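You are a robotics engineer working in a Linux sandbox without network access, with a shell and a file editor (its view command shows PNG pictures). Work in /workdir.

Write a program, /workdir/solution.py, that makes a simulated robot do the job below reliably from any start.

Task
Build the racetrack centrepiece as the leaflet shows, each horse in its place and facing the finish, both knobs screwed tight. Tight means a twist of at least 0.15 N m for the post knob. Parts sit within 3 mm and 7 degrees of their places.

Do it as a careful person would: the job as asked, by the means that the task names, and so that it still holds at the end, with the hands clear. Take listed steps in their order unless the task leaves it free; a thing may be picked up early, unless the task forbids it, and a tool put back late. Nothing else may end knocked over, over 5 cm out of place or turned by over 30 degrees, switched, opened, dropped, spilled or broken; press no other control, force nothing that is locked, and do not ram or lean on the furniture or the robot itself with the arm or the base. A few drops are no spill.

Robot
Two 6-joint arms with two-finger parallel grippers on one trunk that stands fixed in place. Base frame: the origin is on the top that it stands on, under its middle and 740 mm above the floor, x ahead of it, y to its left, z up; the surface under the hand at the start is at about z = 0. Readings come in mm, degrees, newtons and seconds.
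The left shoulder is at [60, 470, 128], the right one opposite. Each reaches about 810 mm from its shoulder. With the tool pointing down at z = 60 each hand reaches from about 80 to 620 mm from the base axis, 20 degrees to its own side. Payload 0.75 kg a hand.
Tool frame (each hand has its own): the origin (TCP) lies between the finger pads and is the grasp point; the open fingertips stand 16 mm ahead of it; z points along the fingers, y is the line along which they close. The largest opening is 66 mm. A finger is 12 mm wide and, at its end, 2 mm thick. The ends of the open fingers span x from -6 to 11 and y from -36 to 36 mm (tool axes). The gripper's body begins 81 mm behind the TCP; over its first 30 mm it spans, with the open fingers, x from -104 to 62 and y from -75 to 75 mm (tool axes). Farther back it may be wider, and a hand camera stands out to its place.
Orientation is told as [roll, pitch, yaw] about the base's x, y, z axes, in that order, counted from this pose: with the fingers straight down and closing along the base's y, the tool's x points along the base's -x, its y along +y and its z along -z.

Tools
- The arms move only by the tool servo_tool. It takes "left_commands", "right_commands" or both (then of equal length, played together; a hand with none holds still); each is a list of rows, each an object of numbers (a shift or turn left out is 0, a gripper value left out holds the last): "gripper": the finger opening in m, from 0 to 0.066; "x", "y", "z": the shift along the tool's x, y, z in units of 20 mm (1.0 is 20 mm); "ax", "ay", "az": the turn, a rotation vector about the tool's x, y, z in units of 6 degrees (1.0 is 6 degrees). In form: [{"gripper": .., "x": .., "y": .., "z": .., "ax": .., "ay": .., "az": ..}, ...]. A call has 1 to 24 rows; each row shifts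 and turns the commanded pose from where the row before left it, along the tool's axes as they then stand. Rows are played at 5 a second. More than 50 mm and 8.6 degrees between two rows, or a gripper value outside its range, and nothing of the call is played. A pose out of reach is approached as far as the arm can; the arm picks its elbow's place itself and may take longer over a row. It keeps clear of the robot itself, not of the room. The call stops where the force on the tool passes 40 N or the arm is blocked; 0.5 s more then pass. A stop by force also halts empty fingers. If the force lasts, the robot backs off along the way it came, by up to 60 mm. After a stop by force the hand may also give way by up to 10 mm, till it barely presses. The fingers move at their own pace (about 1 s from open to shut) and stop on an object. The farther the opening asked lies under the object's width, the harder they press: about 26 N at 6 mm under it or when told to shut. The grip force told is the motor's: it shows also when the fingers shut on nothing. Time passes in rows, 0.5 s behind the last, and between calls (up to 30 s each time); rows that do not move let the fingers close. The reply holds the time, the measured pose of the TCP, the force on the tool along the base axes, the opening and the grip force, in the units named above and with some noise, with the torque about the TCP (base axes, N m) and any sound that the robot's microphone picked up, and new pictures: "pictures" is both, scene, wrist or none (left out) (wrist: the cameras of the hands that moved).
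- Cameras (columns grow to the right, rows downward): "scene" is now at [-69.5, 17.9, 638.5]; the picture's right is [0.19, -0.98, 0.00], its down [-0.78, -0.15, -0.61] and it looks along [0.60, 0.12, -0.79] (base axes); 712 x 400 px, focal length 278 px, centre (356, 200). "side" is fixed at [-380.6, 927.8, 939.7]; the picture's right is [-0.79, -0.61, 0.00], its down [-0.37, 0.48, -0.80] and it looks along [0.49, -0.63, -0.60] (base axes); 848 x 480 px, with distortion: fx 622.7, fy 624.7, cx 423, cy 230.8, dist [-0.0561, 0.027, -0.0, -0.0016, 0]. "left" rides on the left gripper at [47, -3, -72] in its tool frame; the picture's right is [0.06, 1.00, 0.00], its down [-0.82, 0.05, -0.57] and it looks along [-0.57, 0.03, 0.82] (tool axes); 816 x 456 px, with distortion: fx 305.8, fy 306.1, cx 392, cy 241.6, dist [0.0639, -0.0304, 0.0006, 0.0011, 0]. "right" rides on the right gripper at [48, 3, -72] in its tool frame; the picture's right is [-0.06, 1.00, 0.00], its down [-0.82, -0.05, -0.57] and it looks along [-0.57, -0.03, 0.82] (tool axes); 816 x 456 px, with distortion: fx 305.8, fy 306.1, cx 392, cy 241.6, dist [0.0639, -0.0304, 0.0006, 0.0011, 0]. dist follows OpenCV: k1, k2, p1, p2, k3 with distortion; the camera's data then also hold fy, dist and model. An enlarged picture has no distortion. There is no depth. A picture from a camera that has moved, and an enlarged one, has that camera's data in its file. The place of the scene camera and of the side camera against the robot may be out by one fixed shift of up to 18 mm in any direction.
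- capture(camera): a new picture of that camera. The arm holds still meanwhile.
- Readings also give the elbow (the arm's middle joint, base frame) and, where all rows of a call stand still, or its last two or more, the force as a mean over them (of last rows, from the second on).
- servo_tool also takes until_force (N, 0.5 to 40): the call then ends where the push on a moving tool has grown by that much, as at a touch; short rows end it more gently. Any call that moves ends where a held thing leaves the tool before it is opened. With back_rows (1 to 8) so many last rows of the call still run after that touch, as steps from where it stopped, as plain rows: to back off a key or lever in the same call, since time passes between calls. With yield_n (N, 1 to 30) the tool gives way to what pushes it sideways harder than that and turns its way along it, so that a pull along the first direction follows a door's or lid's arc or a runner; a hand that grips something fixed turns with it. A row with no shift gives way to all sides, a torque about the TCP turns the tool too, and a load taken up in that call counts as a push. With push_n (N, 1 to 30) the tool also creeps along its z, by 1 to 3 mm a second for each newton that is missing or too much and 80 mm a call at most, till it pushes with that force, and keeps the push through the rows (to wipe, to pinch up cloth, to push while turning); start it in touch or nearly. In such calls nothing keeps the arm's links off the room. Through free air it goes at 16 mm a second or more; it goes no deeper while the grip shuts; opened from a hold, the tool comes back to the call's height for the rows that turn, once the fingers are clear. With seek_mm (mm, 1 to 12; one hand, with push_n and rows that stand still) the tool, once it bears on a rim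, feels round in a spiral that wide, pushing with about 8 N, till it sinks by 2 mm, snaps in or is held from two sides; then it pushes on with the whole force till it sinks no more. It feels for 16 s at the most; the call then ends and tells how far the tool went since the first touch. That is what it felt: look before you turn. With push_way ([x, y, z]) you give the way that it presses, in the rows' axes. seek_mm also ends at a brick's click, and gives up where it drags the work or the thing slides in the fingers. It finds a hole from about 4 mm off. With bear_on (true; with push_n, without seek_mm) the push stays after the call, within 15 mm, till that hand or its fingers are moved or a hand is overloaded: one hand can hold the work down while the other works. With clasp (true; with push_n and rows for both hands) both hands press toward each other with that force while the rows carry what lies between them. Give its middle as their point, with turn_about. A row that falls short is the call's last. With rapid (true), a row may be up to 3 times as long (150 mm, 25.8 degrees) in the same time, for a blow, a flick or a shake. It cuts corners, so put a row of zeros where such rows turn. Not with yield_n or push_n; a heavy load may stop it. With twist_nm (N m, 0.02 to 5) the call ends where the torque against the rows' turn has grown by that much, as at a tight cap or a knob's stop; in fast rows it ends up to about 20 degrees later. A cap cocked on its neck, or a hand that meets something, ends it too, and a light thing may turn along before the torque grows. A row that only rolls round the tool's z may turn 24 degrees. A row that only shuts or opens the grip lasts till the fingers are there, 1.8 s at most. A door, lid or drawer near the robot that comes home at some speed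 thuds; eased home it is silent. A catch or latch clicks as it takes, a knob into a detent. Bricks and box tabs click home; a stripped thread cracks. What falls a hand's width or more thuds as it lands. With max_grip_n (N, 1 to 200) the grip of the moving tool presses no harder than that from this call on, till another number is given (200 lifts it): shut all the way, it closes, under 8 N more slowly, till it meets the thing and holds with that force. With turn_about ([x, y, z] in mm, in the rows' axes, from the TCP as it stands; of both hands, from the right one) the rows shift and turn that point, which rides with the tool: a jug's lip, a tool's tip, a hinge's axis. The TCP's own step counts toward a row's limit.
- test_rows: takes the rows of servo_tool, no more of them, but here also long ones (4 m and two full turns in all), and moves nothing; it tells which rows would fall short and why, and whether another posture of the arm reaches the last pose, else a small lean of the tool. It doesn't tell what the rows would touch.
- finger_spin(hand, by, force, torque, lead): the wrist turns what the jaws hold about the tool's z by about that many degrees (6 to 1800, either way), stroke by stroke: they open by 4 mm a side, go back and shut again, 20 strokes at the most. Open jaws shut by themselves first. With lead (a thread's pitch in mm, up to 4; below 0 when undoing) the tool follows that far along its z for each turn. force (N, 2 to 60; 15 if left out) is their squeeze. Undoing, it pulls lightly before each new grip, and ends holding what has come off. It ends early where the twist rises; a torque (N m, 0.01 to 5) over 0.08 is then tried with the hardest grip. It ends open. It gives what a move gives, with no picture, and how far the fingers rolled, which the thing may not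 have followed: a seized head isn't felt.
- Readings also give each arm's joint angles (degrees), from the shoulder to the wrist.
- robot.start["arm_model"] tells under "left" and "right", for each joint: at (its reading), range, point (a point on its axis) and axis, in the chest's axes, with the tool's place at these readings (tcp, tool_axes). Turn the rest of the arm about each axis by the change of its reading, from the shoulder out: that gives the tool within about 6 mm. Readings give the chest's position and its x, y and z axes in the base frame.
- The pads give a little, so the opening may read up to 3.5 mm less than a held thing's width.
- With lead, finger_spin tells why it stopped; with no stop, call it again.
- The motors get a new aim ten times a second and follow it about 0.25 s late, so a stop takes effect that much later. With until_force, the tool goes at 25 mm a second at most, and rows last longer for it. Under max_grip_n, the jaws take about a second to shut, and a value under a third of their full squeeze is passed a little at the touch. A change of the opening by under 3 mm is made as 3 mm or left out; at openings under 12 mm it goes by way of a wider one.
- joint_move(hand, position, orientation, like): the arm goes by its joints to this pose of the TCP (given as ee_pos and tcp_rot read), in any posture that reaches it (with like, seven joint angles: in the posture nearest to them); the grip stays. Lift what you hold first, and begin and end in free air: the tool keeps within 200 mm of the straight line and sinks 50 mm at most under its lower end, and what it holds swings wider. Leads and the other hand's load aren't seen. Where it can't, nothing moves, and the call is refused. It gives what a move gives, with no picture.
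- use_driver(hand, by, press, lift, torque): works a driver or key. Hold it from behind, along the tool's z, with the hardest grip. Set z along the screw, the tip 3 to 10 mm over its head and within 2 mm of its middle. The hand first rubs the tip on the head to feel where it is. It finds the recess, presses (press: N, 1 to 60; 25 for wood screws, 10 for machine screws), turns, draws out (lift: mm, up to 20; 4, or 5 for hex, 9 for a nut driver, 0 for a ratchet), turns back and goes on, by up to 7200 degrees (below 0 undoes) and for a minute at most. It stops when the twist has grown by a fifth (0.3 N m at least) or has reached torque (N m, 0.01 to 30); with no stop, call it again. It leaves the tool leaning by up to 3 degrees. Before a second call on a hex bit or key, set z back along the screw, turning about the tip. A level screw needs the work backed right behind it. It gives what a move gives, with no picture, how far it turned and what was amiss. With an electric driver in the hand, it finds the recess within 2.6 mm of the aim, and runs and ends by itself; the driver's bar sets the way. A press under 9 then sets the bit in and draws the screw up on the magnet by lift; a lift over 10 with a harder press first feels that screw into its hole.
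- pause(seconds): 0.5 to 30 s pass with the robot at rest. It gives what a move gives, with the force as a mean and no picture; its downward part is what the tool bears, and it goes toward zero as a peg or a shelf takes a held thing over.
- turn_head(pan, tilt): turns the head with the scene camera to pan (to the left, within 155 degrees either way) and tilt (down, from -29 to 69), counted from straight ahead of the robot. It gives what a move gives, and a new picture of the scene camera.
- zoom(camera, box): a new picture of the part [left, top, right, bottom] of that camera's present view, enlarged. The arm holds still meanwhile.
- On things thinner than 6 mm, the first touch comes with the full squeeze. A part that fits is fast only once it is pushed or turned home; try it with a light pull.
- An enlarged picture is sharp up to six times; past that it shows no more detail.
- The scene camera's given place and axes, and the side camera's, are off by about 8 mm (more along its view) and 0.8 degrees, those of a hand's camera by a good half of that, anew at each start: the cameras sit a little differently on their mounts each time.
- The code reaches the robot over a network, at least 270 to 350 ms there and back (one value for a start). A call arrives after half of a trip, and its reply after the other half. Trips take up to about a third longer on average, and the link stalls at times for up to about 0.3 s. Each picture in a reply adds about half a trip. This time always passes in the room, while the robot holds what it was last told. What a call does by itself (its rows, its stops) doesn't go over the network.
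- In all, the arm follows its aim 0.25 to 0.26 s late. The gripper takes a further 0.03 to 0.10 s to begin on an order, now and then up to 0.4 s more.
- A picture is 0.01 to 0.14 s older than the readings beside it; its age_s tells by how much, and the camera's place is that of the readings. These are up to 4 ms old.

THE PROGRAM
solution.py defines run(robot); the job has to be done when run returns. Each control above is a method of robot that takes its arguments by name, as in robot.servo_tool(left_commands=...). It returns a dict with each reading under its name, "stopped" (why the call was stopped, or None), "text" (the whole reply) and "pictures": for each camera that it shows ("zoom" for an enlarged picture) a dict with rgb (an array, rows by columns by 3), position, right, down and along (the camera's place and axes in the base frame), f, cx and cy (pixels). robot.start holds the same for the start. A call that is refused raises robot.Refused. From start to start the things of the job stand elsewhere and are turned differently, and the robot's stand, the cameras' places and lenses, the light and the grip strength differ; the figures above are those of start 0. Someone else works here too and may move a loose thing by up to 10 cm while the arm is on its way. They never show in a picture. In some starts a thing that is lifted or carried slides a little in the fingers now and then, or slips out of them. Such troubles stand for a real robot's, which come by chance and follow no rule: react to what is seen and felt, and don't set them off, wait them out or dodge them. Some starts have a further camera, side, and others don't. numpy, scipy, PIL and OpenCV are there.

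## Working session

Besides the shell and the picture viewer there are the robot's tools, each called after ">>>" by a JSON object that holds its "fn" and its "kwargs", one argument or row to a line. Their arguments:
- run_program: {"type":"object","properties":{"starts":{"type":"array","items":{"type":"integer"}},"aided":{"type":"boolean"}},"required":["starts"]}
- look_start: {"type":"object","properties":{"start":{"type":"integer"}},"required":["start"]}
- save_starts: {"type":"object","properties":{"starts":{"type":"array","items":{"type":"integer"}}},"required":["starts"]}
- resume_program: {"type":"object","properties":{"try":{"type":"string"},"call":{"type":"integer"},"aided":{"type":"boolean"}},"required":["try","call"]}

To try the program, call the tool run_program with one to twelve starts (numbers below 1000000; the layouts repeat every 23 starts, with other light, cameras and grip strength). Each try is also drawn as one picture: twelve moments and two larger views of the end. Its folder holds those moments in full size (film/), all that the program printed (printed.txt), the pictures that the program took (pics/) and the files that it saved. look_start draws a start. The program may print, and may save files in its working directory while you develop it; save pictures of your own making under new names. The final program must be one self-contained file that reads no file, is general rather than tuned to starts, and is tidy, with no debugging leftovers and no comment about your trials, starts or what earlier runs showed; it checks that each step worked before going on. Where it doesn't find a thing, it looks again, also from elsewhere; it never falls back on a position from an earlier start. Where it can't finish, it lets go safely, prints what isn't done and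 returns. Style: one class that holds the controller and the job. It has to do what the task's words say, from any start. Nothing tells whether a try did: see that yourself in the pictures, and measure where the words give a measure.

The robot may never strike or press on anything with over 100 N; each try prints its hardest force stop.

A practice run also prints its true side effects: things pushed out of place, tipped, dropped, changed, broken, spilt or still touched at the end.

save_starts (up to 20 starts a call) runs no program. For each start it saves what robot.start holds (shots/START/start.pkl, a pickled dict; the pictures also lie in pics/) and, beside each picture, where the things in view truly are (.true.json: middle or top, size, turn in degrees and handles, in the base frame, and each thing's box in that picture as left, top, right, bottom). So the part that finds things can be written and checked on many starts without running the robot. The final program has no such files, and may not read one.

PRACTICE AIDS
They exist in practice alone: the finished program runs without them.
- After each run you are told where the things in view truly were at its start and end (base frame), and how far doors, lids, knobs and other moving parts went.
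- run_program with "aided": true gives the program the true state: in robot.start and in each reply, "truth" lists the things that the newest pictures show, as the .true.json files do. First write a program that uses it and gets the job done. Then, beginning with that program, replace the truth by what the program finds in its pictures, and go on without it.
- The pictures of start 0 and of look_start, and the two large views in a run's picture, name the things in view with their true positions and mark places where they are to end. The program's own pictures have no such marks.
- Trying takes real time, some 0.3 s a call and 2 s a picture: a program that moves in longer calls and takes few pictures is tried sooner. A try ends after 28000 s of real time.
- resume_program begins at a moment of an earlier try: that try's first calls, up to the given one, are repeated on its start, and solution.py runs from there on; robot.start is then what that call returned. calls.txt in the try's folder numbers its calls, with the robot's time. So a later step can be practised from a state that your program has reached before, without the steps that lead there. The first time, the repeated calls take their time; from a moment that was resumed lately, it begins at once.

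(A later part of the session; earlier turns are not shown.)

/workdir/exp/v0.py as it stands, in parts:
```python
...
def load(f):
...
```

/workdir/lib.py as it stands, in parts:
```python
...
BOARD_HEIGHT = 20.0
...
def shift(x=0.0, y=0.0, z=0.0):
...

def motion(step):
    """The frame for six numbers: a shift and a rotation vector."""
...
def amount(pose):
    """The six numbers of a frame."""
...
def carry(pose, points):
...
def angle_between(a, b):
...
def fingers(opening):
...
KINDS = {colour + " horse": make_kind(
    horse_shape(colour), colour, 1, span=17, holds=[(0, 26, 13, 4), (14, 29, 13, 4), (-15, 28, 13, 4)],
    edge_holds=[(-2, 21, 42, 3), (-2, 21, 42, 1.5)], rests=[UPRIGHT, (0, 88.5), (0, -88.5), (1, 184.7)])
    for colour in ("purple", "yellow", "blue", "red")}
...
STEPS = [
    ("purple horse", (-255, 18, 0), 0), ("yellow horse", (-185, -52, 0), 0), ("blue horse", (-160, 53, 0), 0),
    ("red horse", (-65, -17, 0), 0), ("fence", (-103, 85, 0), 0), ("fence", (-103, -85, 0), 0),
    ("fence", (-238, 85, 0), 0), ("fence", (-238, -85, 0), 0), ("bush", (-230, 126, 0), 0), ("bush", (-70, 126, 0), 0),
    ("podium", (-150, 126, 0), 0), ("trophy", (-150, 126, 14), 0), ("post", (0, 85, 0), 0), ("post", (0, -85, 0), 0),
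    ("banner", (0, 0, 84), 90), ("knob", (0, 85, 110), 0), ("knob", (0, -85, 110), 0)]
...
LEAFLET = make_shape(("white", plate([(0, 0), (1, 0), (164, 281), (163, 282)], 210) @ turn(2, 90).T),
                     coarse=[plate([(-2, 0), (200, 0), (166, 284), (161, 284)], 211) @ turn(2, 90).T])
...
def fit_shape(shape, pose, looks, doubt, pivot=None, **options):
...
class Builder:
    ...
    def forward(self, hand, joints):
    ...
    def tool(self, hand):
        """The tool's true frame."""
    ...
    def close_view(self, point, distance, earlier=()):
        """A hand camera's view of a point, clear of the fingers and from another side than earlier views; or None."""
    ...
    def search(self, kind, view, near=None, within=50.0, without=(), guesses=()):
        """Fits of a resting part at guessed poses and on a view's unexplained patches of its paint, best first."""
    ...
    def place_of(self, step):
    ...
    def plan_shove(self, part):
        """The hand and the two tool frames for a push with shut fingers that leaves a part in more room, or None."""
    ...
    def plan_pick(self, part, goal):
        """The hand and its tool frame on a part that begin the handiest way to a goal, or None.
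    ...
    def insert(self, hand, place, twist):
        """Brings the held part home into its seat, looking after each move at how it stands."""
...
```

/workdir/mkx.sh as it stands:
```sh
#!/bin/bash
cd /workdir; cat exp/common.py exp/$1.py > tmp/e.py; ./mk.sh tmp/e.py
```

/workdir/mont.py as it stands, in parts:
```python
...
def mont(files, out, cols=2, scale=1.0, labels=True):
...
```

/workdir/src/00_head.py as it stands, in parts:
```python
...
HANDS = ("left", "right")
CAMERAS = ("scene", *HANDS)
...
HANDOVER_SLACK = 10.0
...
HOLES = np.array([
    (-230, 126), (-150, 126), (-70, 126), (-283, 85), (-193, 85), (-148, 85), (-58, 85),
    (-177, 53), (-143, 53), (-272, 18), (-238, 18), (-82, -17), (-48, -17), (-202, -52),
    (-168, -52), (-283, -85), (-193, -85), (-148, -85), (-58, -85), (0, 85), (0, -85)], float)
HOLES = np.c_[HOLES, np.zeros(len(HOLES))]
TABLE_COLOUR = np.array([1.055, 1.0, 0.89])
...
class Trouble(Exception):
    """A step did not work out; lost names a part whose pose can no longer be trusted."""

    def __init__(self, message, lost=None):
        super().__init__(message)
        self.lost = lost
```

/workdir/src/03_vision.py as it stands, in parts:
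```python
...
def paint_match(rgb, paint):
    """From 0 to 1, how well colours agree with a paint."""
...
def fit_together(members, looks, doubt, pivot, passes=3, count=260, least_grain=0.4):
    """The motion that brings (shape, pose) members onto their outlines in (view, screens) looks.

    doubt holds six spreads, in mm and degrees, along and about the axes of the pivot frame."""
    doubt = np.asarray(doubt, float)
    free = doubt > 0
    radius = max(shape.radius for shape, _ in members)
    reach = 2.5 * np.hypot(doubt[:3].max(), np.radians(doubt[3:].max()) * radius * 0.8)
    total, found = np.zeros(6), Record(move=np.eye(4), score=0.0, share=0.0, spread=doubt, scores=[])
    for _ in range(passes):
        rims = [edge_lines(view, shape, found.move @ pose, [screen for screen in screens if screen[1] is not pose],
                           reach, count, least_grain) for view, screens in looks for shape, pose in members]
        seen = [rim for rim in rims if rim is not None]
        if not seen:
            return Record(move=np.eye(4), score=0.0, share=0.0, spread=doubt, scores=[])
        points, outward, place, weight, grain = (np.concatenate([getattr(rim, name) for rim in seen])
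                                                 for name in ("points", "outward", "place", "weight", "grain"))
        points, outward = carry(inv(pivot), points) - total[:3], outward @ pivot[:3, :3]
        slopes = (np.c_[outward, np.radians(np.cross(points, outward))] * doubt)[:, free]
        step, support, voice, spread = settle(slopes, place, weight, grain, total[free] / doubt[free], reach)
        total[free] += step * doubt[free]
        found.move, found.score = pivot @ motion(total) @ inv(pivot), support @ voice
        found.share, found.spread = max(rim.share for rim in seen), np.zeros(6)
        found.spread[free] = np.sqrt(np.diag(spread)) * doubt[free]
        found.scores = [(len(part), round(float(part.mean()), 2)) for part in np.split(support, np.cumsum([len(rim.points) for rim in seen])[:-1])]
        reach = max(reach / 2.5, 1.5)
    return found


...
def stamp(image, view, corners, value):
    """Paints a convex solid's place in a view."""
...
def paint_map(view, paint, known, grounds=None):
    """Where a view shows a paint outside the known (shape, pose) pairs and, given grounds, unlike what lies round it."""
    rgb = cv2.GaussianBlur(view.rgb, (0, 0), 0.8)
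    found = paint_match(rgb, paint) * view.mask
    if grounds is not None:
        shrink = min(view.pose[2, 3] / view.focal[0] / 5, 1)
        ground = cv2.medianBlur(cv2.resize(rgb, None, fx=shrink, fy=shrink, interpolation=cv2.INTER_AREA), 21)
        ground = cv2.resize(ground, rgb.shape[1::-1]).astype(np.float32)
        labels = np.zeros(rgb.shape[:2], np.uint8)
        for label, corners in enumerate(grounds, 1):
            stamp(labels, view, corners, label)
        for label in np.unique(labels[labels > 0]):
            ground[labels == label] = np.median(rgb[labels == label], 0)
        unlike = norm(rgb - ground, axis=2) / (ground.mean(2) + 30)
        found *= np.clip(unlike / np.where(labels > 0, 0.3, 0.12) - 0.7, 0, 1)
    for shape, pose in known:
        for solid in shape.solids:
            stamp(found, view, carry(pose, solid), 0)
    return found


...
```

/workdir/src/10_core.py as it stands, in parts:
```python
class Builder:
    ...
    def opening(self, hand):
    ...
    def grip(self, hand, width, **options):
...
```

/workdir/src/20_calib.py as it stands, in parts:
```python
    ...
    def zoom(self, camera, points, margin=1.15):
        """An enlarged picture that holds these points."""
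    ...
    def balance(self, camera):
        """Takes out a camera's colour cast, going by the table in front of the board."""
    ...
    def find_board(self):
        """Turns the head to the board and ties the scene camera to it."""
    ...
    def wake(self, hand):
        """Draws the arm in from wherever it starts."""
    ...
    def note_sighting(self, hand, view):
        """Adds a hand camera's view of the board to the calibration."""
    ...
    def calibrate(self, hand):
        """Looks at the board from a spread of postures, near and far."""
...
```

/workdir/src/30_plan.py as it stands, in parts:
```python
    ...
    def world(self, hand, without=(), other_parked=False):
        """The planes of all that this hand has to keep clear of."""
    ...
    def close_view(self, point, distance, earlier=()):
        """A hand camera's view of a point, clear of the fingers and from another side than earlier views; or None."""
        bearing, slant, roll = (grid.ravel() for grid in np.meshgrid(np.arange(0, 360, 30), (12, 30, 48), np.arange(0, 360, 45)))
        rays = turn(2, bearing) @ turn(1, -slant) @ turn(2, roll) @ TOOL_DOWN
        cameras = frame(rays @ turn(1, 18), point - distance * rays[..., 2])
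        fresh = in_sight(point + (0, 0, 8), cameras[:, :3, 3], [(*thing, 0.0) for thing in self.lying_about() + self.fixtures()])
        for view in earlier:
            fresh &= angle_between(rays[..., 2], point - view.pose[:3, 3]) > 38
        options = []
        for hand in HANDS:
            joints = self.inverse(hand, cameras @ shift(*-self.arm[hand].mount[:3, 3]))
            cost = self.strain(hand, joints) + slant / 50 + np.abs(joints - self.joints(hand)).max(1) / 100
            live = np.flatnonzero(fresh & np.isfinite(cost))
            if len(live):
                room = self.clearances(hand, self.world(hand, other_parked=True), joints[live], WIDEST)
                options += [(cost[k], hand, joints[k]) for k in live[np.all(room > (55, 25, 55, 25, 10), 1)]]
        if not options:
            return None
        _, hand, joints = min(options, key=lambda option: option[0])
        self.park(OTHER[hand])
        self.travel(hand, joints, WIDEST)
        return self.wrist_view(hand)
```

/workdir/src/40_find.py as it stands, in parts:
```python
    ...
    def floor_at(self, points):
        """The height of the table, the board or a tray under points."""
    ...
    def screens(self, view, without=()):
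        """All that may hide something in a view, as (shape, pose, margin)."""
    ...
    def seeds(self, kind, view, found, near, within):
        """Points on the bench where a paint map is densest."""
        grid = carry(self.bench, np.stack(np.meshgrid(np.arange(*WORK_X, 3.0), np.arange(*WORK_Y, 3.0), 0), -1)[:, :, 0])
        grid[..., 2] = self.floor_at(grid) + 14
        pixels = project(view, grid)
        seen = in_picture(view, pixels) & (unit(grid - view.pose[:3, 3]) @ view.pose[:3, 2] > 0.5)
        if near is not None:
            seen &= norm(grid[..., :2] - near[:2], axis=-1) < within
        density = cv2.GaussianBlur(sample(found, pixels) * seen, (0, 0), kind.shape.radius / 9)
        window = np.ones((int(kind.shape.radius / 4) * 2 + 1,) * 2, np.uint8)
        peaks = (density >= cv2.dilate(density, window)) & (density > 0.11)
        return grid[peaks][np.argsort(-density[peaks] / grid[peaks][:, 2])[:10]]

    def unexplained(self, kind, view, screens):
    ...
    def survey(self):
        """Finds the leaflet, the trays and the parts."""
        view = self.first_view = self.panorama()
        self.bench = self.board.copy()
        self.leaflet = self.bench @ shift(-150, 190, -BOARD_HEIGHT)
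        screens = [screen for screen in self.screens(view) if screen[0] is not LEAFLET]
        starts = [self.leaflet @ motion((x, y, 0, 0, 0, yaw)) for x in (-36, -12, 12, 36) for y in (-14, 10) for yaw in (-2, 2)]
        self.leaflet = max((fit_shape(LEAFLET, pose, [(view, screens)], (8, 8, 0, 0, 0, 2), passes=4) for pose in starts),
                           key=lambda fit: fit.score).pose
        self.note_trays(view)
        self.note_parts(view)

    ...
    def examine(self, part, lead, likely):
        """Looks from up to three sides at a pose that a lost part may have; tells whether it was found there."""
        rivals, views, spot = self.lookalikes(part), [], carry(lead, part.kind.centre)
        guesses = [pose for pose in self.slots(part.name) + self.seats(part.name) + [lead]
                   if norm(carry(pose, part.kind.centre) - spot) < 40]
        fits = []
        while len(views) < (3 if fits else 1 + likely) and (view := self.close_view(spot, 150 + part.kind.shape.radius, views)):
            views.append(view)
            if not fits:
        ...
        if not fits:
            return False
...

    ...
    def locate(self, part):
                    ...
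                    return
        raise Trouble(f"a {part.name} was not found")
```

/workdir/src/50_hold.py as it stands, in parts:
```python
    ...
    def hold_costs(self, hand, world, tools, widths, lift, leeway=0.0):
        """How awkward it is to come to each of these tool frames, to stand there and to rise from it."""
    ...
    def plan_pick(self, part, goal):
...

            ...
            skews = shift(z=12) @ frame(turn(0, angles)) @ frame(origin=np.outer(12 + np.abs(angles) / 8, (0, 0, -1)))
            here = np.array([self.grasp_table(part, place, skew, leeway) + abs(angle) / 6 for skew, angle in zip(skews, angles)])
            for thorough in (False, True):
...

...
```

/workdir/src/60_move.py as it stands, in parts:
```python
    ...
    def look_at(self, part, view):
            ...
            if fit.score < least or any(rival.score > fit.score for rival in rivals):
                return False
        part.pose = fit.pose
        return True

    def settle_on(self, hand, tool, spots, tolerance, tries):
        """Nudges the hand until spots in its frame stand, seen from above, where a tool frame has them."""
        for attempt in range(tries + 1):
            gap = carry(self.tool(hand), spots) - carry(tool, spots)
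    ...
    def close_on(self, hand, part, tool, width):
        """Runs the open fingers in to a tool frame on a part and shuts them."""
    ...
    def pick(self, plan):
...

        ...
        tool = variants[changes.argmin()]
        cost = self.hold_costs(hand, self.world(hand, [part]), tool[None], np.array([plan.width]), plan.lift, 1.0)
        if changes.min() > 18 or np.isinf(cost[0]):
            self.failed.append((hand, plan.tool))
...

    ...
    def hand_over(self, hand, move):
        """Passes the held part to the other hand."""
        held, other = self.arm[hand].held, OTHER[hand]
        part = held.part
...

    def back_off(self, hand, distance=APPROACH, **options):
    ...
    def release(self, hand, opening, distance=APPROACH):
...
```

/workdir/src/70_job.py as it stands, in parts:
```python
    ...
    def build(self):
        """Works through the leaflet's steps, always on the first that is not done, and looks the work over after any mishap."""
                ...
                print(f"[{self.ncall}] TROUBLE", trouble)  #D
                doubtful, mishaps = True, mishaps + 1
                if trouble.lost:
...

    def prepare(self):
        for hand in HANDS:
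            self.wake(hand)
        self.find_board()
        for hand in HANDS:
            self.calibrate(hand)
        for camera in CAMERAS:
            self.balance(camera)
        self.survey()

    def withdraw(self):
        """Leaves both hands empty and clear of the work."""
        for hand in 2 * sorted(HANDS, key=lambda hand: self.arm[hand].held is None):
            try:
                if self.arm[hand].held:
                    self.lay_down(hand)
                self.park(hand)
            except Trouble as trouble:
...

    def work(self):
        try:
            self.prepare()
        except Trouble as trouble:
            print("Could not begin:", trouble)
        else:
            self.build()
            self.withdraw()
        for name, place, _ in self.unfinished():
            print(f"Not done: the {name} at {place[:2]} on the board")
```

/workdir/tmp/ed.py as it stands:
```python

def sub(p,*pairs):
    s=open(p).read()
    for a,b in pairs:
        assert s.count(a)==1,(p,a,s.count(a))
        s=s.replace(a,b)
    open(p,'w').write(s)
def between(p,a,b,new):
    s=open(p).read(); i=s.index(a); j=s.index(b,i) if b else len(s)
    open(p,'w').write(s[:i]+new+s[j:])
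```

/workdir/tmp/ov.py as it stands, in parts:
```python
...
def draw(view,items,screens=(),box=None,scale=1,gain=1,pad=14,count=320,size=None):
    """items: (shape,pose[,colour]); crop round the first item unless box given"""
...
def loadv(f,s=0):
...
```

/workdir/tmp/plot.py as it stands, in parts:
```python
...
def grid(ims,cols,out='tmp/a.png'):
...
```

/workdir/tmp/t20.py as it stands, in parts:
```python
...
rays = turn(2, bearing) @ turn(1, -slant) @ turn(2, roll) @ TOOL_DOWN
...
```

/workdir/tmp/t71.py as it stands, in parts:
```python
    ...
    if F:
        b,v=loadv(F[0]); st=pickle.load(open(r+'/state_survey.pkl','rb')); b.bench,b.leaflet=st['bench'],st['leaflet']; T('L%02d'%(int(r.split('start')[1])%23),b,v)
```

View /workdir/tmp/a.png

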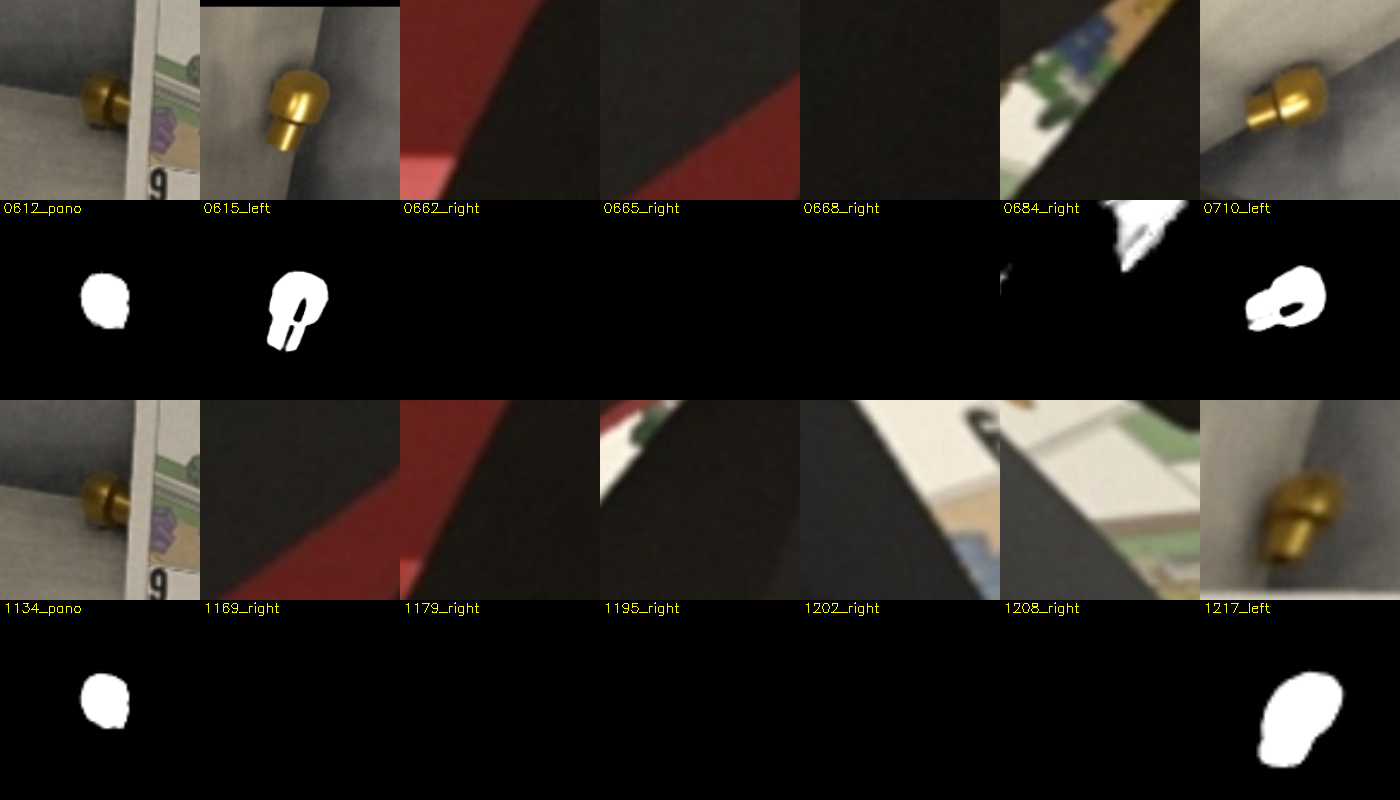

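```bash
cd /workdir && awk '/\[612\] LOCATE/,/\[811\]/' runs/032_start14/log.txt | grep "7[45][0-9]\. " | head -5; cat > tmp/t98.py <<'E'
import sys,glob; sys.path.insert(0,'tmp')
from ov import *
np.set_printoptions(precision=1,suppress=True,linewidth=200)
b,v=loadv('runs/032_start14/v/0710_left.pkl'); k=KINDS['knob']; P=np.array([756,295,13.])
f=b.search(k,v,P)[0]; print(f.worth,amount(f.pose),carry(inv(b.bench),f.centre))
b.park=lambda h:0; b.travel=lambda h,j,o:print(h,b.forward(h,j)[:3,3]); b.wrist_view=lambda h:1; b.permitted=lambda *a:True; b.failed=[]
for d in (170,200,230,260,300): print(d,b.close_view(f.centre,d))
p=[p for p in b.parts if p.name=='knob' and p.pose is None][0]; p.pose=f.pose
for q in b.parts:
    if q.name=='knob' and q is not p: q.pose=None
pl=b.plan_pick(p,b.place_of(STEPS[-1])); print(pl and (pl.cost,pl.width,amount(pl.skew)[3],angle_between(pl.tool[:3,2],(0,0,-1))))
s=b.plan_shove(p); print(s and (s.cost,(s.end-s.start)[:3,3]))
E
python3 tmp/t98.py
```

```text
  leads 0.61/0.85 [755. 290.  13.]
  leads 0.61/0.84 [755. 290.  13.]
  leads 0.57/0.89 [754. 291.  12.]
  leads 0.59/0.92 [755. 295.  12.] 0.30/0.96 [429. 217.  33.]
  leads 0.59/0.90 [752. 299.  13.]
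0.5986119817960422 [746.5 276.3  13.5 -53.7  81.3  50.9] [-389.7  372.2   -7.5]
170 None
left [694.1 331.1 104.4]
200 1
left [674.8 342.2 124.5]
230 1
left [670.1 315.1 165.1]
260 1
left [652.8 325.1 199.8]
300 1
(np.float64(22.163254033743428), np.int64(16), np.float64(24.000000000000004), np.float64(39.09686537083061))
None
```

```bash
cd /workdir && sed -n 1,75p src/10_core.py; cat src/20_calib.py
```

```text
class Builder:
    """Holds the controller and the job."""

    def __init__(self, robot):
        self.robot = robot
        self.reading = dict(robot.start)
        self.arm = {hand: self.describe_arm(hand) for hand in HANDS}
        self.board = None
        self.scene_pose = None
        self.sightings = []
        self.gains = dict.fromkeys(CAMERAS, 1.0)
        self.parts = [Record(name=name, kind=KINDS[name], pose=None, last=None, examined=False, plugged=False,
                             step=None, tight=False) for name, *_ in STEPS]
        self.trays = []
        self.failed = []
        self.bench = self.leaflet = self.first_view = None

    # ------------------------------------------------------------ talking to the robot

    def call(self, control, **arguments):
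        try:
            reply = getattr(self.robot, control)(**arguments)
        except self.robot.Refused as refusal:
            print("  REFUSED", control, str(refusal)[:150])  #D
            raise Trouble(f"{control} was refused: {refusal}") from refusal
        self.reading.update(reply)
        if "the commanded pose is now the measured one" in reply["text"]:
            for hand in HANDS:
                if hand + "_commands" in arguments or arguments.get("hand") == hand:
                    self.arm[hand].command = self.read_pose(hand)
        return reply

    def read_pose(self, hand):
        angles = Rotation.from_euler("xyz", self.reading[hand + "_tcp_rot"], degrees=True)
        return frame(angles.as_matrix() @ TOOL_DOWN, self.reading[hand + "_ee_pos"])

    def read_joints(self, hand):
        """The motors' angles; those worked out from the tool's pose are the finer ones."""
        told = np.array(self.reading[hand + "_joint angles"])[JOINTS]
        fine = self.inverse(hand, self.read_pose(hand))
        return fine if np.all(np.abs(fine - told) < 1.0) else told

    def opening(self, hand):
        return self.reading[hand + "_gripper_width"]

    # ------------------------------------------------------------ kinematics

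    def describe_arm(self, hand):
        start = self.robot.start
        model = start["arm_model"][hand]
        point, at = np.array(model["point"]), model["at"]
        upper = point[3] - point[1]
        ahead = np.cross(model["axis"][1], (0, 0, 1))
        arm = Record(
            side=np.sign(model["axis"][0][2]), shoulder=point[1] + start["chest position"],
            upper=norm(upper), fore=norm(point[5] - point[3]), hand=norm(point[5] - model["tcp"]),
            bend=np.degrees(np.arctan2(upper @ ahead, upper[2])) - at[1],
            limits=np.array(model["range"])[JOINTS].T,
            offsets=np.zeros(6), sag=np.zeros(3), picture=start["pictures"][hand],
            told_mount=inv(self.read_pose(hand)) @ told_pose(start["pictures"][hand]),
            command=self.read_pose(hand), held=None)
        arm.mount = arm.told_mount
        return arm

    def links(self, hand, joints):
        """Elbow, wrist and tool frame for joint angles (any leading shape)."""
        arm = self.arm[hand]
        q = np.moveaxis(np.asarray(joints, float), -1, 0)
        waist = turn(2, arm.side * q[0])
        elbow = arm.shoulder + (waist @ turn(1, q[1] + arm.bend))[..., 2] * arm.upper
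        forearm = waist @ turn(1, q[1] + q[2] - 90)
        wrist = elbow + forearm[..., 0] * arm.fore
        tool = forearm @ turn(0, arm.side * q[3]) @ turn(1, q[4]) @ turn(0, arm.side * q[5]) @ TOOL_ON_WRIST
        return elbow, wrist, frame(tool, wrist + tool[..., 2] * arm.hand)
    # ------------------------------------------------------------ finding the board and calibrating on it

    def scene_view(self, reply, key):
        picture = reply["pictures"][key]
        return make_view(picture, told_pose(picture) if self.scene_pose is None else self.scene_pose, self.gains["scene"])

    def hand_view(self, hand, picture):
        return make_view(picture, self.tool(hand) @ self.arm[hand].mount, self.gains[hand])

    def wrist_view(self, hand, reply=None):
        reply = reply if reply and hand in reply.get("pictures", {}) else self.call("capture", camera=hand)
        return self.hand_view(hand, reply["pictures"][hand])

    def zoom(self, camera, points, margin=1.15):
        """An enlarged picture that holds these points."""
        whole = self.overview if camera == "scene" else self.hand_view(camera, self.arm[camera].picture)
        pixels = project(whole, points)
        size = np.array(whole.rgb.shape[1::-1])
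        half = np.clip((np.ptp(pixels, axis=0) * margin / size).max(), 1 / 6, 1) * size / 2
        middle = np.clip((pixels.min(0) + pixels.max(0)) / 2, half, size - half)
        box = np.r_[np.floor(middle - half), np.ceil(middle + half)].clip(0, np.r_[size, size])
        reply = self.call("zoom", camera=camera, box=[int(edge) for edge in box])
        return make_view(reply["pictures"]["zoom"], whole.pose, self.gains[camera])

    def balance(self, camera):
        """Takes out a camera's colour cast, going by the table in front of the board."""
        spots = carry(self.board, skin(block(BOARD_X, (BOARD_Y[0] - 140, BOARD_Y[0] - 20), (-BOARD_HEIGHT, -BOARD_HEIGHT))))
        view = self.zoom(camera, spots)
        pixels = project(view, spots)
        colours = sample(view.rgb, pixels)
        colours = colours[in_picture(view, pixels) & (colours.min(1) > 70) & (colours.max(1) < 250)]
        if len(colours) > 0.2 * len(spots):
            self.gains[camera] = np.clip(TABLE_COLOUR / np.median(colours / colours[:, 1:2], 0), 0.8, 1.25)
        print("  gains", camera, len(colours), len(spots), self.gains[camera])  #D

    def rough_board(self, view):
        """Lays the two green strips of the board over a whole scene picture."""
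        red, green, blue = np.moveaxis(view.rgb.astype(np.float32), -1, 0)
        grass = cv2.GaussianBlur(((green - np.maximum(red, blue)) > 0.1 * (green + 20)).astype(np.float32), (0, 0), 1.2)
        x, y = (grid.ravel() for grid in np.meshgrid(np.arange(BOARD_X[0] - 30, BOARD_X[1] + 30, 14),
                                                     np.arange(BOARD_Y[0] - 30, BOARD_Y[1] + 30, 10)))
        strips = ((x > BOARD_X[0]) & (x < BOARD_X[1]) & (y > BOARD_Y[0]) & (y < BOARD_Y[1]) & (np.abs(y) > TRACK_Y))
        spots = onto_level(view, np.argwhere(grass > 0.8)[:, ::-1], BOARD_HEIGHT) if (grass > 0.8).any() else []
        if len(spots) < 50:
            return None
        middle = (np.mean(BOARD_X), np.mean(BOARD_Y), 0)
        best = np.r_[np.median(spots, 0)[:2], 0]
        for reach, step, swing, swing_step in ((120, 20, 180, 12), (24, 6, 12, 3), (6, 2, 3, 1)):
            shifts = np.arange(-reach, reach + 1, step)
            trials = best + np.stack(np.meshgrid(shifts, shifts, np.arange(-swing, swing + 1, swing_step)), -1).reshape(-1, 3)
            poses = frame(turn(2, trials[:, 2]), np.c_[trials[:, :2], np.full(len(trials), BOARD_HEIGHT)]) @ shift(*np.negative(middle))
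            scores = np.concatenate([sample(grass, project(view, carry(part, np.c_[x, y, 0 * x]))) @ (2.0 * strips - 1)
                                     for part in np.array_split(poses, 20)])
            best = trials[scores.argmax()]
        return poses[scores.argmax()] if scores.max() > 0.4 * strips.sum() else None

    def camera_by_holes(self, view, slack, widest=31):
        """The camera's frame in the board's, from the holes in its picture; slack is the prediction's doubt in mm."""
        spots = dark_spots(view.rgb, widest)
        holes = carry(self.board, HOLES)
        if len(spots) < 6:
            return None
        seen = onto_level(view, spots, self.board[2, 3])[:, :2]
        spot, hole = np.nonzero(norm(seen[:, None] - holes[:, :2], axis=2) < slack)
        best = (0, None)
        for angle in np.linspace(-1, 1, 5) * slack / 8:
            for scale in 1 + np.linspace(-1, 1, 5) * slack / 450:
                laid = (holes[None, :, :2] - holes[hole, None, :2]) @ turn(2, angle)[:2, :2].T * scale + seen[spot, None]
                gaps = norm(laid[:, :, None] - seen, axis=3)
                scores = np.maximum(0, 1 - gaps.min(2) / 8).sum(1)
                if len(scores) and scores.max() > best[0]:
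                    best = (scores.max(), gaps[scores.argmax()])
        if best[1] is None:
            return None
        gaps, limit, step = best[1], 7, np.zeros(6)
        for limit_after in (8, 4, 2, 1.2, 1.0):
            found = gaps.min(1) < limit
            if found.sum() < 5:
                return None
            points, pixels = holes[found], spots[gaps.argmin(1)[found]]
            result = least_squares(lambda s: (project(view, points, view.pose @ motion(s)) - pixels).ravel(),
                                   step, loss="soft_l1", f_scale=0.3)
            step = result.x
            gaps, limit = norm(project(view, holes, view.pose @ motion(step))[:, None] - spots, axis=2), limit_after
        found = gaps.min(1) < limit
        if found.sum() < 8 or np.linalg.svd(holes[found] - holes[found].mean(0))[1][1] < 60:
            return None
        return Record(pose=inv(self.board) @ view.pose @ motion(step), doubt=0.3 ** 2 * inv(result.jac.T @ result.jac))

    def find_board(self):
        """Turns the head to the board and ties the scene camera to it."""
        for pan, tilt in ((None, None), (0, 55), (25, 55), (-25, 55), (0, 40), (0, 68)):
            self.scene_pose = None
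            reply = self.call("capture", camera="scene") if pan is None else self.call("turn_head", pan=pan, tilt=tilt)
            view = self.scene_view(reply, "scene")
            self.board = self.rough_board(view)
            if self.board is None:
                continue
            towards = carry(self.board, (-140, -40, 0)) - view.pose[:3, 3]
            self.overview = self.scene_view(self.call("turn_head", pan=float(heading(towards)), tilt=58.0), "scene")
            corners = [(x, y, 0) for x in BOARD_X for y in BOARD_Y]
            camera = self.camera_by_holes(self.zoom("scene", carry(self.board, corners), 1.05), 40, 21)
            if camera is not None:
                self.scene_on_board = camera.pose
                self.overview.pose = self.scene_pose = self.board @ self.scene_on_board
                return
        raise Trouble("the board was not found")

    def solve_calibration(self):
        """Fits joint offsets, sag, camera mounts and the board's place to all sightings of the board."""
        first = self.board
        doubt = np.r_[8, 8, 8, 1, np.tile([1, 1.2, 1.5, 4, 4, 4, 4, 4, 7, 0.4, 0.4, 0.4, 0.5, 0.5, 0.5], 2)]
        doubt[:4] = (40, 40, 0.7, 5)
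        groups = {hand: [np.array(column) for column in zip(*[s[1:] for s in self.sightings if s[0] == hand])]
                  for hand in HANDS}

        def unpack(values):
            board = shift(z=BOARD_HEIGHT - first[2, 3]) @ first @ motion(np.r_[values[:3], 0, 0, values[3]])
            return board, dict(zip(HANDS, values[4:].reshape(2, -1)))

        def misfit(values):
            board, arms = unpack(values)
            out = [values / doubt]
            for hand, own in arms.items():
                if groups[hand]:
                    motors, cameras, weights = groups[hand]
                    tools = self.forward(hand, motors + self.joint_error(hand, motors, own[:6], own[12:]))
                    gap = amount(inv(tools @ self.arm[hand].told_mount @ motion(own[6:12])) @ board @ cameras)
                    out.append((weights @ gap[..., None]).ravel())
            return np.concatenate(out)

        result = least_squares(misfit, np.zeros(len(doubt)), loss="soft_l1", f_scale=2.0, x_scale=doubt)
        self.board, arms = unpack(result.x)
        for hand, own in arms.items():
            arm = self.arm[hand]
            arm.offsets, arm.mount, arm.sag = own[:6], arm.told_mount @ motion(own[6:12]), own[12:]
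        self.overview.pose = self.scene_pose = self.board @ self.scene_on_board
        return result

    def tool_frame(self, hand, point, lean=0.0, bearing=0.0, roll=0.0):
        """A tool frame at a point; the fingers lean towards a bearing counted from the arm's own line."""
        along = heading(np.asarray(point, float) - self.arm[hand].shoulder)
        return frame(turn(2, along + bearing) @ turn(1, -lean) @ turn(2, roll - bearing) @ TOOL_DOWN, point)

    def parked(self, hand):
        """A posture beside the work in which the hand's camera watches the board, once that has been found."""
        arm = self.arm[hand]
        if self.board is None:
            return self.inverse(hand, self.tool_frame(hand, arm.shoulder * (1, 1, 0) + (270, 0, 300), 10))
        middle = carry(self.board, (-130, 0, 0))
        side = np.sign(arm.shoulder[1])
        point = np.array([330, side * max(abs(arm.shoulder[1]), side * middle[1] + 430), 280])
        lean = angle_between(middle - point - (0, 0, 70), (0, 0, -1)) - 40
        return self.inverse(hand, frame(turn(2, heading(middle - point)) @ turn(1, -lean) @ TOOL_DOWN, point))

    def park(self, hand):
        """Takes a hand out of the other's way and out of the scene camera's."""
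        if np.abs(self.joints(hand) - self.parked(hand)).max() > 6:
            self.travel(hand, self.parked(hand), None if self.arm[hand].held else WIDEST)

    def wake(self, hand):
        """Draws the arm in from wherever it starts."""
        parked = self.parked(hand)
        self.swing(hand, np.r_[self.joints(hand)[0], parked[1:]], parked, grip=WIDEST)
        self.restart_command(hand, parked)

    def note_sighting(self, hand, view):
        """Adds a hand camera's view of the board to the calibration."""
        camera = self.camera_by_holes(view, 50 if sum(s[0] == hand for s in self.sightings) < 2 else 25)
        if camera is not None:
            wobble = np.diag(np.square([0.5, 0.5, 0.5, 0.1, 0.1, 0.1]))
            self.sightings.append((hand, self.read_joints(hand), camera.pose, inv(np.linalg.cholesky(camera.doubt + wobble))))
            self.solve_calibration()
        print("  sighting", hand, None if camera is None else amount(inv(view.pose) @ self.board @ camera.pose), None if camera is None else amount(inv(self.tool(hand) @ self.arm[hand].mount) @ self.board @ camera.pose))  #D

    def calibrate(self, hand):
        """Looks at the board from a spread of postures, near and far."""
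        arm = self.arm[hand]
        foot, side = arm.shoulder * (1, 1, 0), arm.side
        middle = carry(self.board, (-130, 0, 0))
        full, bearing = norm((middle - foot)[:2]), heading(middle - foot)
        postures = []
        for short, aside, height, lean, way, roll in (
                (100, 0, 230, 0, 0, 0), (60, 0, 150, 20, 0, 50), (10, -4, 130, 25, 40, 110), (40, 5, 140, 25, 90, 20),
                (170, 3, 170, 0, 0, -20), (30, -5, 130, 25, -80, -60), (0, 0, 140, 30, -20, -120), (130, 0, 190, 25, 0, 0)):
            span = min(full - short, 525 + 160 * np.sin(np.radians(lean)) * np.cos(np.radians(way)))
            points = [foot + turn(2, bearing + aside) @ (span - less, 0, height) for less in range(0, 100, 10)]
            joints = self.inverse(hand, np.array([self.tool_frame(hand, point, lean, way * side, roll * side) for point in points]))
            postures.extend(joints[(joints[:, 2] - arm.bend > 25) & (joints[:, 4] > 22)][:1])
        for joints in postures:
            reply = self.swing(hand, joints, rest=1, picture=True)
            self.note_sighting(hand, self.wrist_view(hand, reply))
        self.swing(hand, self.parked(hand), rest=2)
        self.note_sighting(hand, self.zoom(hand, carry(self.board, HOLES)))
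```

```bash
cd /workdir && cat > tmp/e1.py <<'E'
from ed import *
sub('src/00_head.py',
('''    """A step did not work out; lost names a part whose pose can no longer be trusted."""

    def __init__(self, message, lost=None):
        super().__init__(message)
        self.lost = lost
''','''    """A step did not work out; lost names a part whose pose can no longer be trusted, weight counts as mishaps."""

    def __init__(self, message, lost=None, weight=1):
        super().__init__(message)
        self.lost, self.weight = lost, weight
'''))
sub('src/10_core.py',('''        self.failed = []
''','''        self.failed = []
        self.doubtful_finds = []
'''))
sub('src/03_vision.py',
('''    found = paint_match(rgb, paint) * view.mask
    if grounds is not None:
        shrink = min(view.pose[2, 3] / view.focal[0] / 5, 1)
        ground = cv2.medianBlur(cv2.resize(rgb, None, fx=shrink, fy=shrink, interpolation=cv2.INTER_AREA), 21)
        ground = cv2.resize(ground, rgb.shape[1::-1]).astype(np.float32)
        labels = np.zeros(rgb.shape[:2], np.uint8)
        for label, corners in enumerate(grounds, 1):
            stamp(labels, view, corners, label)
''','''    free, labels = np.ones(rgb.shape[:2], np.float32), np.zeros(rgb.shape[:2], np.uint8)
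    for shape, pose in known:
        for solid in shape.solids:
            stamp(free, view, carry(pose, solid), 0)
    found = paint_match(rgb, paint) * view.mask * free
    if grounds is not None:
        for label, corners in enumerate(grounds, 1):
            stamp(labels, view, corners, label)
        shrink = min(view.pose[2, 3] / view.focal[0] / 5, 1)
        small, bare = (cv2.resize(image, None, fx=shrink, fy=shrink, interpolation=cv2.INTER_AREA)
                       for image in (rgb, np.dstack([free * (labels == 0)] * 3)))
        around = cv2.blur(small * bare, (41, 41)) / (cv2.blur(bare, (41, 41)) + 1e-4)
        ground = cv2.medianBlur(np.where(bare > 0.5, small, around).clip(0, 255).astype(np.uint8), 21)
        ground = cv2.resize(ground, rgb.shape[1::-1]).astype(np.float32)
'''),
('''    for shape, pose in known:
        for solid in shape.solids:
            stamp(found, view, carry(pose, solid), 0)
    return found
''','''    return found
'''))
sub('src/40_find.py',
('''"""Points on the bench where a paint map is densest."""''','''"""The points on the table, and those on the board and the trays, where a paint map is densest."""'''),
('''        return grid[peaks][np.argsort(-density[peaks] / grid[peaks][:, 2])[:10]]
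''','''        points = grid[peaks][np.argsort(-density[peaks])]
        raised = self.floor_at(points) > 0
        return np.r_[points[~raised][:8], points[raised][:8]]
'''),
('''for x in (-36, -12, 12, 36) for y in (-14, 10) for yaw in (-2, 2)]''','''for x, y, yaw in product((-36, -12, 12, 36), (-32, -10, 12), (-2, 2))]'''),
('''            return False
        looks = [(view, self.screens(view)) for view in views]
''','''            return False
        if fit.worth < 0.65:
            self.doubtful_finds.append(spot)
            if np.sum(norm(self.doubtful_finds - spot, axis=1) < part.kind.shape.radius) > 2:
                return False
        looks = [(view, self.screens(view)) for view in views]
'''),
('''        """Looks from up to three sides at a pose that a lost part may have; tells whether it was found there."""
''','''        """Looks from up to three sides at a pose that a lost part may have; tells whether it was found there.

        A poor match that has come to nothing twice before is passed over."""
'''),
('''        raise Trouble(f"a {part.name} was not found")''','''        self.doubtful_finds = []
        raise Trouble(f"a {part.name} was not found", weight=7)'''))
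sub('src/30_plan.py',
('''        bearing, slant, roll = (grid.ravel() for grid in np.meshgrid(np.arange(0, 360, 30), (12, 30, 48), np.arange(0, 360, 45)))
''','''        bearing, slant, roll, farther = (grid.ravel() for grid in np.meshgrid(
            np.arange(0, 360, 30), (12, 30, 48), np.arange(0, 360, 45), (0, 50, 110)))
'''),
('point - distance * rays[..., 2])','point - (distance + farther[:, None]) * rays[..., 2])'),
('+ slant / 50 + np.abs(joints','+ slant / 50 + farther / 20 + np.abs(joints'))
sub('src/50_hold.py',('+ abs(angle) / 6 for','+ angle ** 2 / 80 for'))
sub('src/60_move.py',
('''        cost = self.hold_costs(hand, self.world(hand, [part]), tool[None], np.array([plan.width]), plan.lift, 1.0)
''','''        level = shift(z=max(plan.tool[2, 3] - tool[2, 3], 0)) @ tool
        cost = self.hold_costs(hand, self.world(hand, [part]), level[None], np.array([plan.width]), plan.lift, 1.0)
'''),
('''        """Passes the held part to the other hand."""
''','''        """Passes the held part to the other hand, which takes it less deep if it has shut over the giving fingers."""
'''),
('''            part.pose = fit.pose
            self.close_on(other, part, part.pose @ move.taker, move.width)
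        finally:
            part.pose = None
        self.release(hand, held.width + HANDOVER_SLACK)
''','''            for back in (0, 2.5, 5):
                part.pose = fit.pose
                self.close_on(other, part, part.pose @ move.taker @ shift(z=-back), move.width)
                self.grip(hand, held.width + HANDOVER_SLACK)
                if self.opening(hand) > held.width + HANDOVER_SLACK - 3:
                    break
                self.grip(hand, 0)
                self.release(other, move.width + HANDOVER_SLACK)
            else:
                raise Trouble("the hands are in each other's way")
        finally:
            part.pose = None
        self.arm[hand].held = None
        self.back_off(hand, rest=1)
'''))
sub('src/20_calib.py',
('''        self.note_sighting(hand, self.zoom(hand, carry(self.board, HOLES)))
''','''        self.note_sighting(hand, self.zoom(hand, carry(self.board, HOLES)))
        if sum(sighting[0] == hand for sighting in self.sightings) < 4:
            raise Trouble(f"the {hand} hand's camera hardly saw the board")
'''))
between('src/70_job.py','    def prepare(self):','    def withdraw','''    def prepare(self):
        """Finds the board, calibrates on it and finds the parts; tells whether that worked."""
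        try:
            for hand in HANDS:
                self.wake(hand)
            self.find_board()
            for hand in HANDS:
                self.calibrate(hand)
            for camera in CAMERAS:
                self.balance(camera)
            self.survey()
        except Trouble as trouble:
            print("Could not begin:", trouble)
            return False
        return True

''')
sub('src/70_job.py',('''        try:
            self.prepare()
        except Trouble as trouble:
            print("Could not begin:", trouble)
        else:
            self.build()
''','''        if any(self.prepare() for _ in range(3)):
            self.build()
'''))
sub('src/20_calib.py',('self.gains[camera] = np.clip(TABLE_COLOUR / np.median(colours / colours[:, 1:2], 0), 0.8, 1.25)',
 'self.gains[camera] = np.clip(self.gains[camera] * TABLE_COLOUR / np.median(colours / colours[:, 1:2], 0), 0.8, 1.25)'))
E
python3 tmp/e1.py; ./mkx.sh e9; cat exp/e9.py dev.py; grep -c "sighting.*None" runs/03[12]*/log.txt | awk -F: '{printf "%s ",$2}'; cat tmp/r7.sh
```

```text
START=int(os.getcwd().split('start')[-1])
def main(b):
    if 'RESUME' not in globals():
        b.prepare()
        print('board',amount(b.board),len(b.sightings))
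        b.checkpoint('survey'); print([p.name for p in b.parts if p.pose is None])
    b.build(); b.withdraw()
    print('left',[s[0] for s in b.unfinished()],'t',b.reading['t'],file=OUT)

import pickle, time, os, sys, traceback
np.set_printoptions(precision=2, suppress=True, linewidth=200)
class Dev(Builder):
    def __init__(self, robot):
        self.log = []; self.t0 = time.time(); self.ncall = 0
        super().__init__(robot)
    def call(self, control, **kw):
        t = time.time()
        self.ncall += 1
        r = super().call(control, **kw)
        d = {k: v for k, v in r.items() if k != 'pictures'}
        d['pictures'] = {k: {a: b for a, b in v.items() if a != 'rgb'} for k, v in r.get('pictures', {}).items()}
        d['real'] = time.time() - t
        self.log.append((control, kw, d))
        for l in r['text'].split('\n'):
            if 'out of reach' in l or 'leant' in l or 'sound' in l.lower(): print('NOTE', self.ncall, l[:200])
        if r.get('stopped'): print('STOP', self.ncall, control, r['stopped'])
        return r
    def wrist_view(self, hand, reply=None):
        v = super().wrist_view(hand, reply); self.keep(hand, v); return v
    def zoom(self, cam, *a, **k):
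        v = super().zoom(cam, *a, **k); self.keep('z' + cam, v); return v
    def keep(self, name, v):
        if self.bench is None and name != 'pano': return
        os.makedirs('v', exist_ok=True)
        st = {k: x for k, x in self.state().items() if k not in ('overview', 'sightings', 'first_view')}
        st['reading'] = {k: x for k, x in self.reading.items() if k != 'pictures'}
        st['parts'] = [Record(**{**vars(p), 'kind': None}) for p in self.parts]
        st['arm'] = {h: Record(**{**vars(a), 'picture': None, 'held': a.held and Record(**{**vars(a.held), 'part': [p is a.held.part for p in self.parts].index(True)})}) for h, a in self.arm.items()}
        pickle.dump((Record(**{**vars(v), 'rgb': cv2.imencode('.jpg', v.rgb[:, :, ::-1], [1, 97])[1]}), st), open(f'v/{self.ncall:04d}_{name}.pkl', 'wb'))
    def put(self, hand, place, twist):
        part = self.arm[hand].held.part
        try: return super().put(hand, place, twist)
        finally:
            T = [t for t in self.reading.get('truth') or [] if kname(t) == part.name]
            if T:
                t = min(T, key=lambda t: norm(np.array(t['centre']) - self.pose_of(place)[:3, 3]))
                print('  truth', t['centre'], t['yaw'], t['tilt'], 'want', carry(self.pose_of(place), part.kind.shape.middle).round(1))
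    def panorama(self):
        v = super().panorama(); self.keep('pano', v); return v
    def progress(self):
        n = len(STEPS) - len(self.unfinished())
        if n > getattr(self, 'done', 0) and not self.holder(): self.done = n; self.checkpoint(f's{n}')
    def state(self):
        return {k: v for k, v in self.__dict__.items() if k not in ('robot', 'log', 'reading', 't0')}
    def checkpoint(self, name):
        pickle.dump({**self.state(), 'reading': {k: x for k, x in self.reading.items() if k != 'pictures'}}, open(f'state_{name}.pkl', 'wb')); print('CHECKPOINT', name, 'call', self.ncall, 't', self.reading['t'])
    def restore(self, path):
        self.__dict__.update(pickle.load(open(path, 'rb')))
        for p in self.parts: p.kind = KINDS[p.name]
    def save(self):
        pickle.dump(self.log, open('log.pkl', 'wb')); print('real %.0f' % (time.time() - self.t0), 'cpu %.0f' % time.process_time())
def run(robot):
    global OUT
    OUT = sys.stdout; sys.stdout = open('log.txt', 'w', buffering=1)
    if 'RESUME' in globals():
        b = Dev.__new__(Dev); b.robot = robot; b.log = []; b.t0 = time.time(); b.restore(RESUME); b.reading.update(robot.start)
    else: b = Dev(robot)
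    try: main(b)
    except Exception: traceback.print_exc(file=sys.stdout); print('CRASH', traceback.format_exc()[-300:], file=OUT)
    b.save(); sys.stdout = OUT
1 1 1 1 0 0 1 2 0 1 2 1 1 0 0 1 1 1 0 0 2 1 1 1 export OMP_NUM_THREADS=1 OPENBLAS_NUM_THREADS=1
(python3 tmp/t7.py 23 24 25 26 27 28 > tmp/o1.txt 2>&1 &  python3 tmp/t7.py 29 30 31 32 33 > tmp/o2.txt 2>&1; wait); cat tmp/o1.txt tmp/o2.txt | sed 's/:0\./:/g'
```

```bash
cd /workdir && cat > tmp/e1.py <<'E'
from ed import *
sub('src/70_job.py',('mishaps + 1','mishaps + trouble.weight'))
sub('src/40_find.py',('weight=7','weight=8'))
E
python3 tmp/e1.py; ./mkx.sh e9; cat > tmp/t99.py <<'E'
import sys,glob,time,os,pickle,io,contextlib; sys.path.insert(0,'tmp')
from ov import *
# replay the survey on a run's first panorama, compare with what the run found
for run in sys.argv[1:]:
    if not os.path.exists(run+'/state_survey.pkl'): continue
    b,v=loadv(sorted(glob.glob(run+'/v/*pano*'))[0]); b.panorama=lambda:v; t=time.time()
    with contextlib.redirect_stdout(io.StringIO()): b.survey()
    old=pickle.load(open(run+'/state_survey.pkl','rb'))
    c=lambda ps:[(p.name,carry(p.pose,KINDS[p.name].centre)) for p in ps if p.pose is not None]
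    A,B=c(old['parts']),c(b.parts); only=lambda A,B:[(n,*map(int,p)) for n,p in A if not any(n==m and norm(p-q)<12 for m,q in B)]
    print(run[5:].replace('start',''),'%.0fs'%(time.time()-t),len(B),'leaflet',amount(inv(old['leaflet'])@b.leaflet)[[0,1,5]].round(),'lost',only(A,B),'new',only(B,A),flush=True)
E
cat > tmp/r99.sh <<'E'
export OMP_NUM_THREADS=1 OPENBLAS_NUM_THREADS=1
ls -d $@ | xargs -P2 -n4 python3 tmp/t99.py | sort
E
time bash tmp/r99.sh runs/03[12]*
```

```text
031_100 28s 17 leaflet [ 12. -48.  -0.] lost [] new []
031_101 27s 17 leaflet [ -7. -61.   0.] lost [] new []
031_102 35s 17 leaflet [0. 0. 0.] lost [] new []
031_103 35s 17 leaflet [ 0. 12. -0.] lost [('knob', 505, 697, 12)] new [('trophy', 488, 675, 23), ('knob', 659, 426, 11)]
031_92 27s 17 leaflet [-0.  0. -0.] lost [] new []
031_93 28s 17 leaflet [-0. -0. -0.] lost [] new []
031_94 35s 17 leaflet [-8. -2.  0.] lost [('trophy', 373, 460, 12)] new [('trophy', 366, 452, 23)]
031_95 41s 17 leaflet [ 0.  4. -0.] lost [] new []
031_96 37s 17 leaflet [0. 0. 0.] lost [] new []
031_97 36s 17 leaflet [0. 0. 0.] lost [] new [('podium', 362, -406, 26)]
031_98 35s 17 leaflet [ 12. -53.   0.] lost [] new []
031_99 33s 17 leaflet [ 2. 13. -0.] lost [] new []
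032_100 39s 17 leaflet [ -4. -56.   0.] lost [] new []
032_103 33s 16 leaflet [ 1. 12.  0.] lost [('knob', 654, 422, 14)] new [('knob', 252, 395, 11)]
032_12 39s 16 leaflet [ -8. -53.  -0.] lost [] new []
032_13 35s 17 leaflet [-0. -0.  0.] lost [] new []
032_14 36s 17 leaflet [-0.  0. -0.] lost [] new []
032_15 42s 17 leaflet [ 0. -0.  0.] lost [] new []
032_16 33s 17 leaflet [0. 0. 0.] lost [] new []
032_17 29s 17 leaflet [-0.  0. -0.] lost [] new []
032_19 33s 17 leaflet [ 0.  0. -0.] lost [] new []
032_20 37s 17 leaflet [ -5. -44.   0.] lost [] new []
032_21 37s 16 leaflet [-100.    0.   -0.] lost [('knob', 502, 258, 12)] new []
real	6m54.909s
user	12m18.582s
sys	0m36.918s
```

```bash
cd /workdir && cat > tmp/t100.py <<'E'
import sys,glob,time,os,pickle,io,contextlib; sys.path.insert(0,'tmp')
from ov import *
np.set_printoptions(precision=2,suppress=True,linewidth=200)
ims=[]
for run in sys.argv[1:]:
    run='runs/'+run; b,v=loadv(sorted(glob.glob(run+'/v/*pano*'))[0]); old=pickle.load(open(run+'/state_survey.pkl','rb'))
    b.bench=b.board.copy(); b.leaflet = b.bench @ shift(-150, 190, -BOARD_HEIGHT)
    screens = [screen for screen in b.screens(v) if screen[0] is not LEAFLET]
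    starts = [b.leaflet @ motion((x, y, 0, 0, 0, yaw)) for x, y, yaw in product((-36, -12, 12, 36), (-32, -10, 12), (-2, 2))]
    fits=sorted((fit_shape(LEAFLET, pose, [(v, screens)], (8, 8, 0, 0, 0, 2), passes=4) for pose in starts),key=lambda f:-f.score)
    print(run,'old',amount(inv(b.leaflet)@old['leaflet'])[[0,1,5]].round(),[(round(float(f.score),2),*amount(inv(b.leaflet)@f.pose)[[0,1,5]].round().astype(int).tolist()) for f in fits[:3]])
    im=draw(v,[(LEAFLET,fits[0].pose,(0,0,255)),(LEAFLET,old['leaflet'],(255,0,0))],screens,pad=70,count=2000,size=(600,500)); ims.append(im)
mont(ims,'tmp/a.png',3)
E
rm -f tmp/a.png; python3 tmp/t100.py 031_start100 031_start101 031_start99 032_start12 032_start20 032_start21
```

```text
runs/031_start100 old [15.  0.  3.] [(0.58, 29, -48, 2), (0.58, 29, -48, 2), (0.58, 10, -48, 2)]
runs/031_start101 old [63.  0.  0.] [(0.58, 56, -61, 0), (0.58, 56, -61, 0), (0.56, 64, -10, 0)]
runs/031_start99 old [ 8.  6. -1.] [(0.79, 11, 18, -1), (0.73, 8, 6, -1), (0.73, 8, 6, -1)]
runs/032_start12 old [57.  5.  1.] [(0.59, 50, -48, 1), (0.59, 50, -48, 1), (0.58, 55, 13, 1)]
runs/032_start20 old [-10.   1.  -1.] [(0.61, -16, -42, -1), (0.61, -16, -42, -1), (0.61, -16, -42, -1)]
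runs/032_start21 old [62.  8.  0.] [(0.55, -39, 8, 0), (0.53, -42, 8, 0), (0.51, 51, -42, 0)]
```

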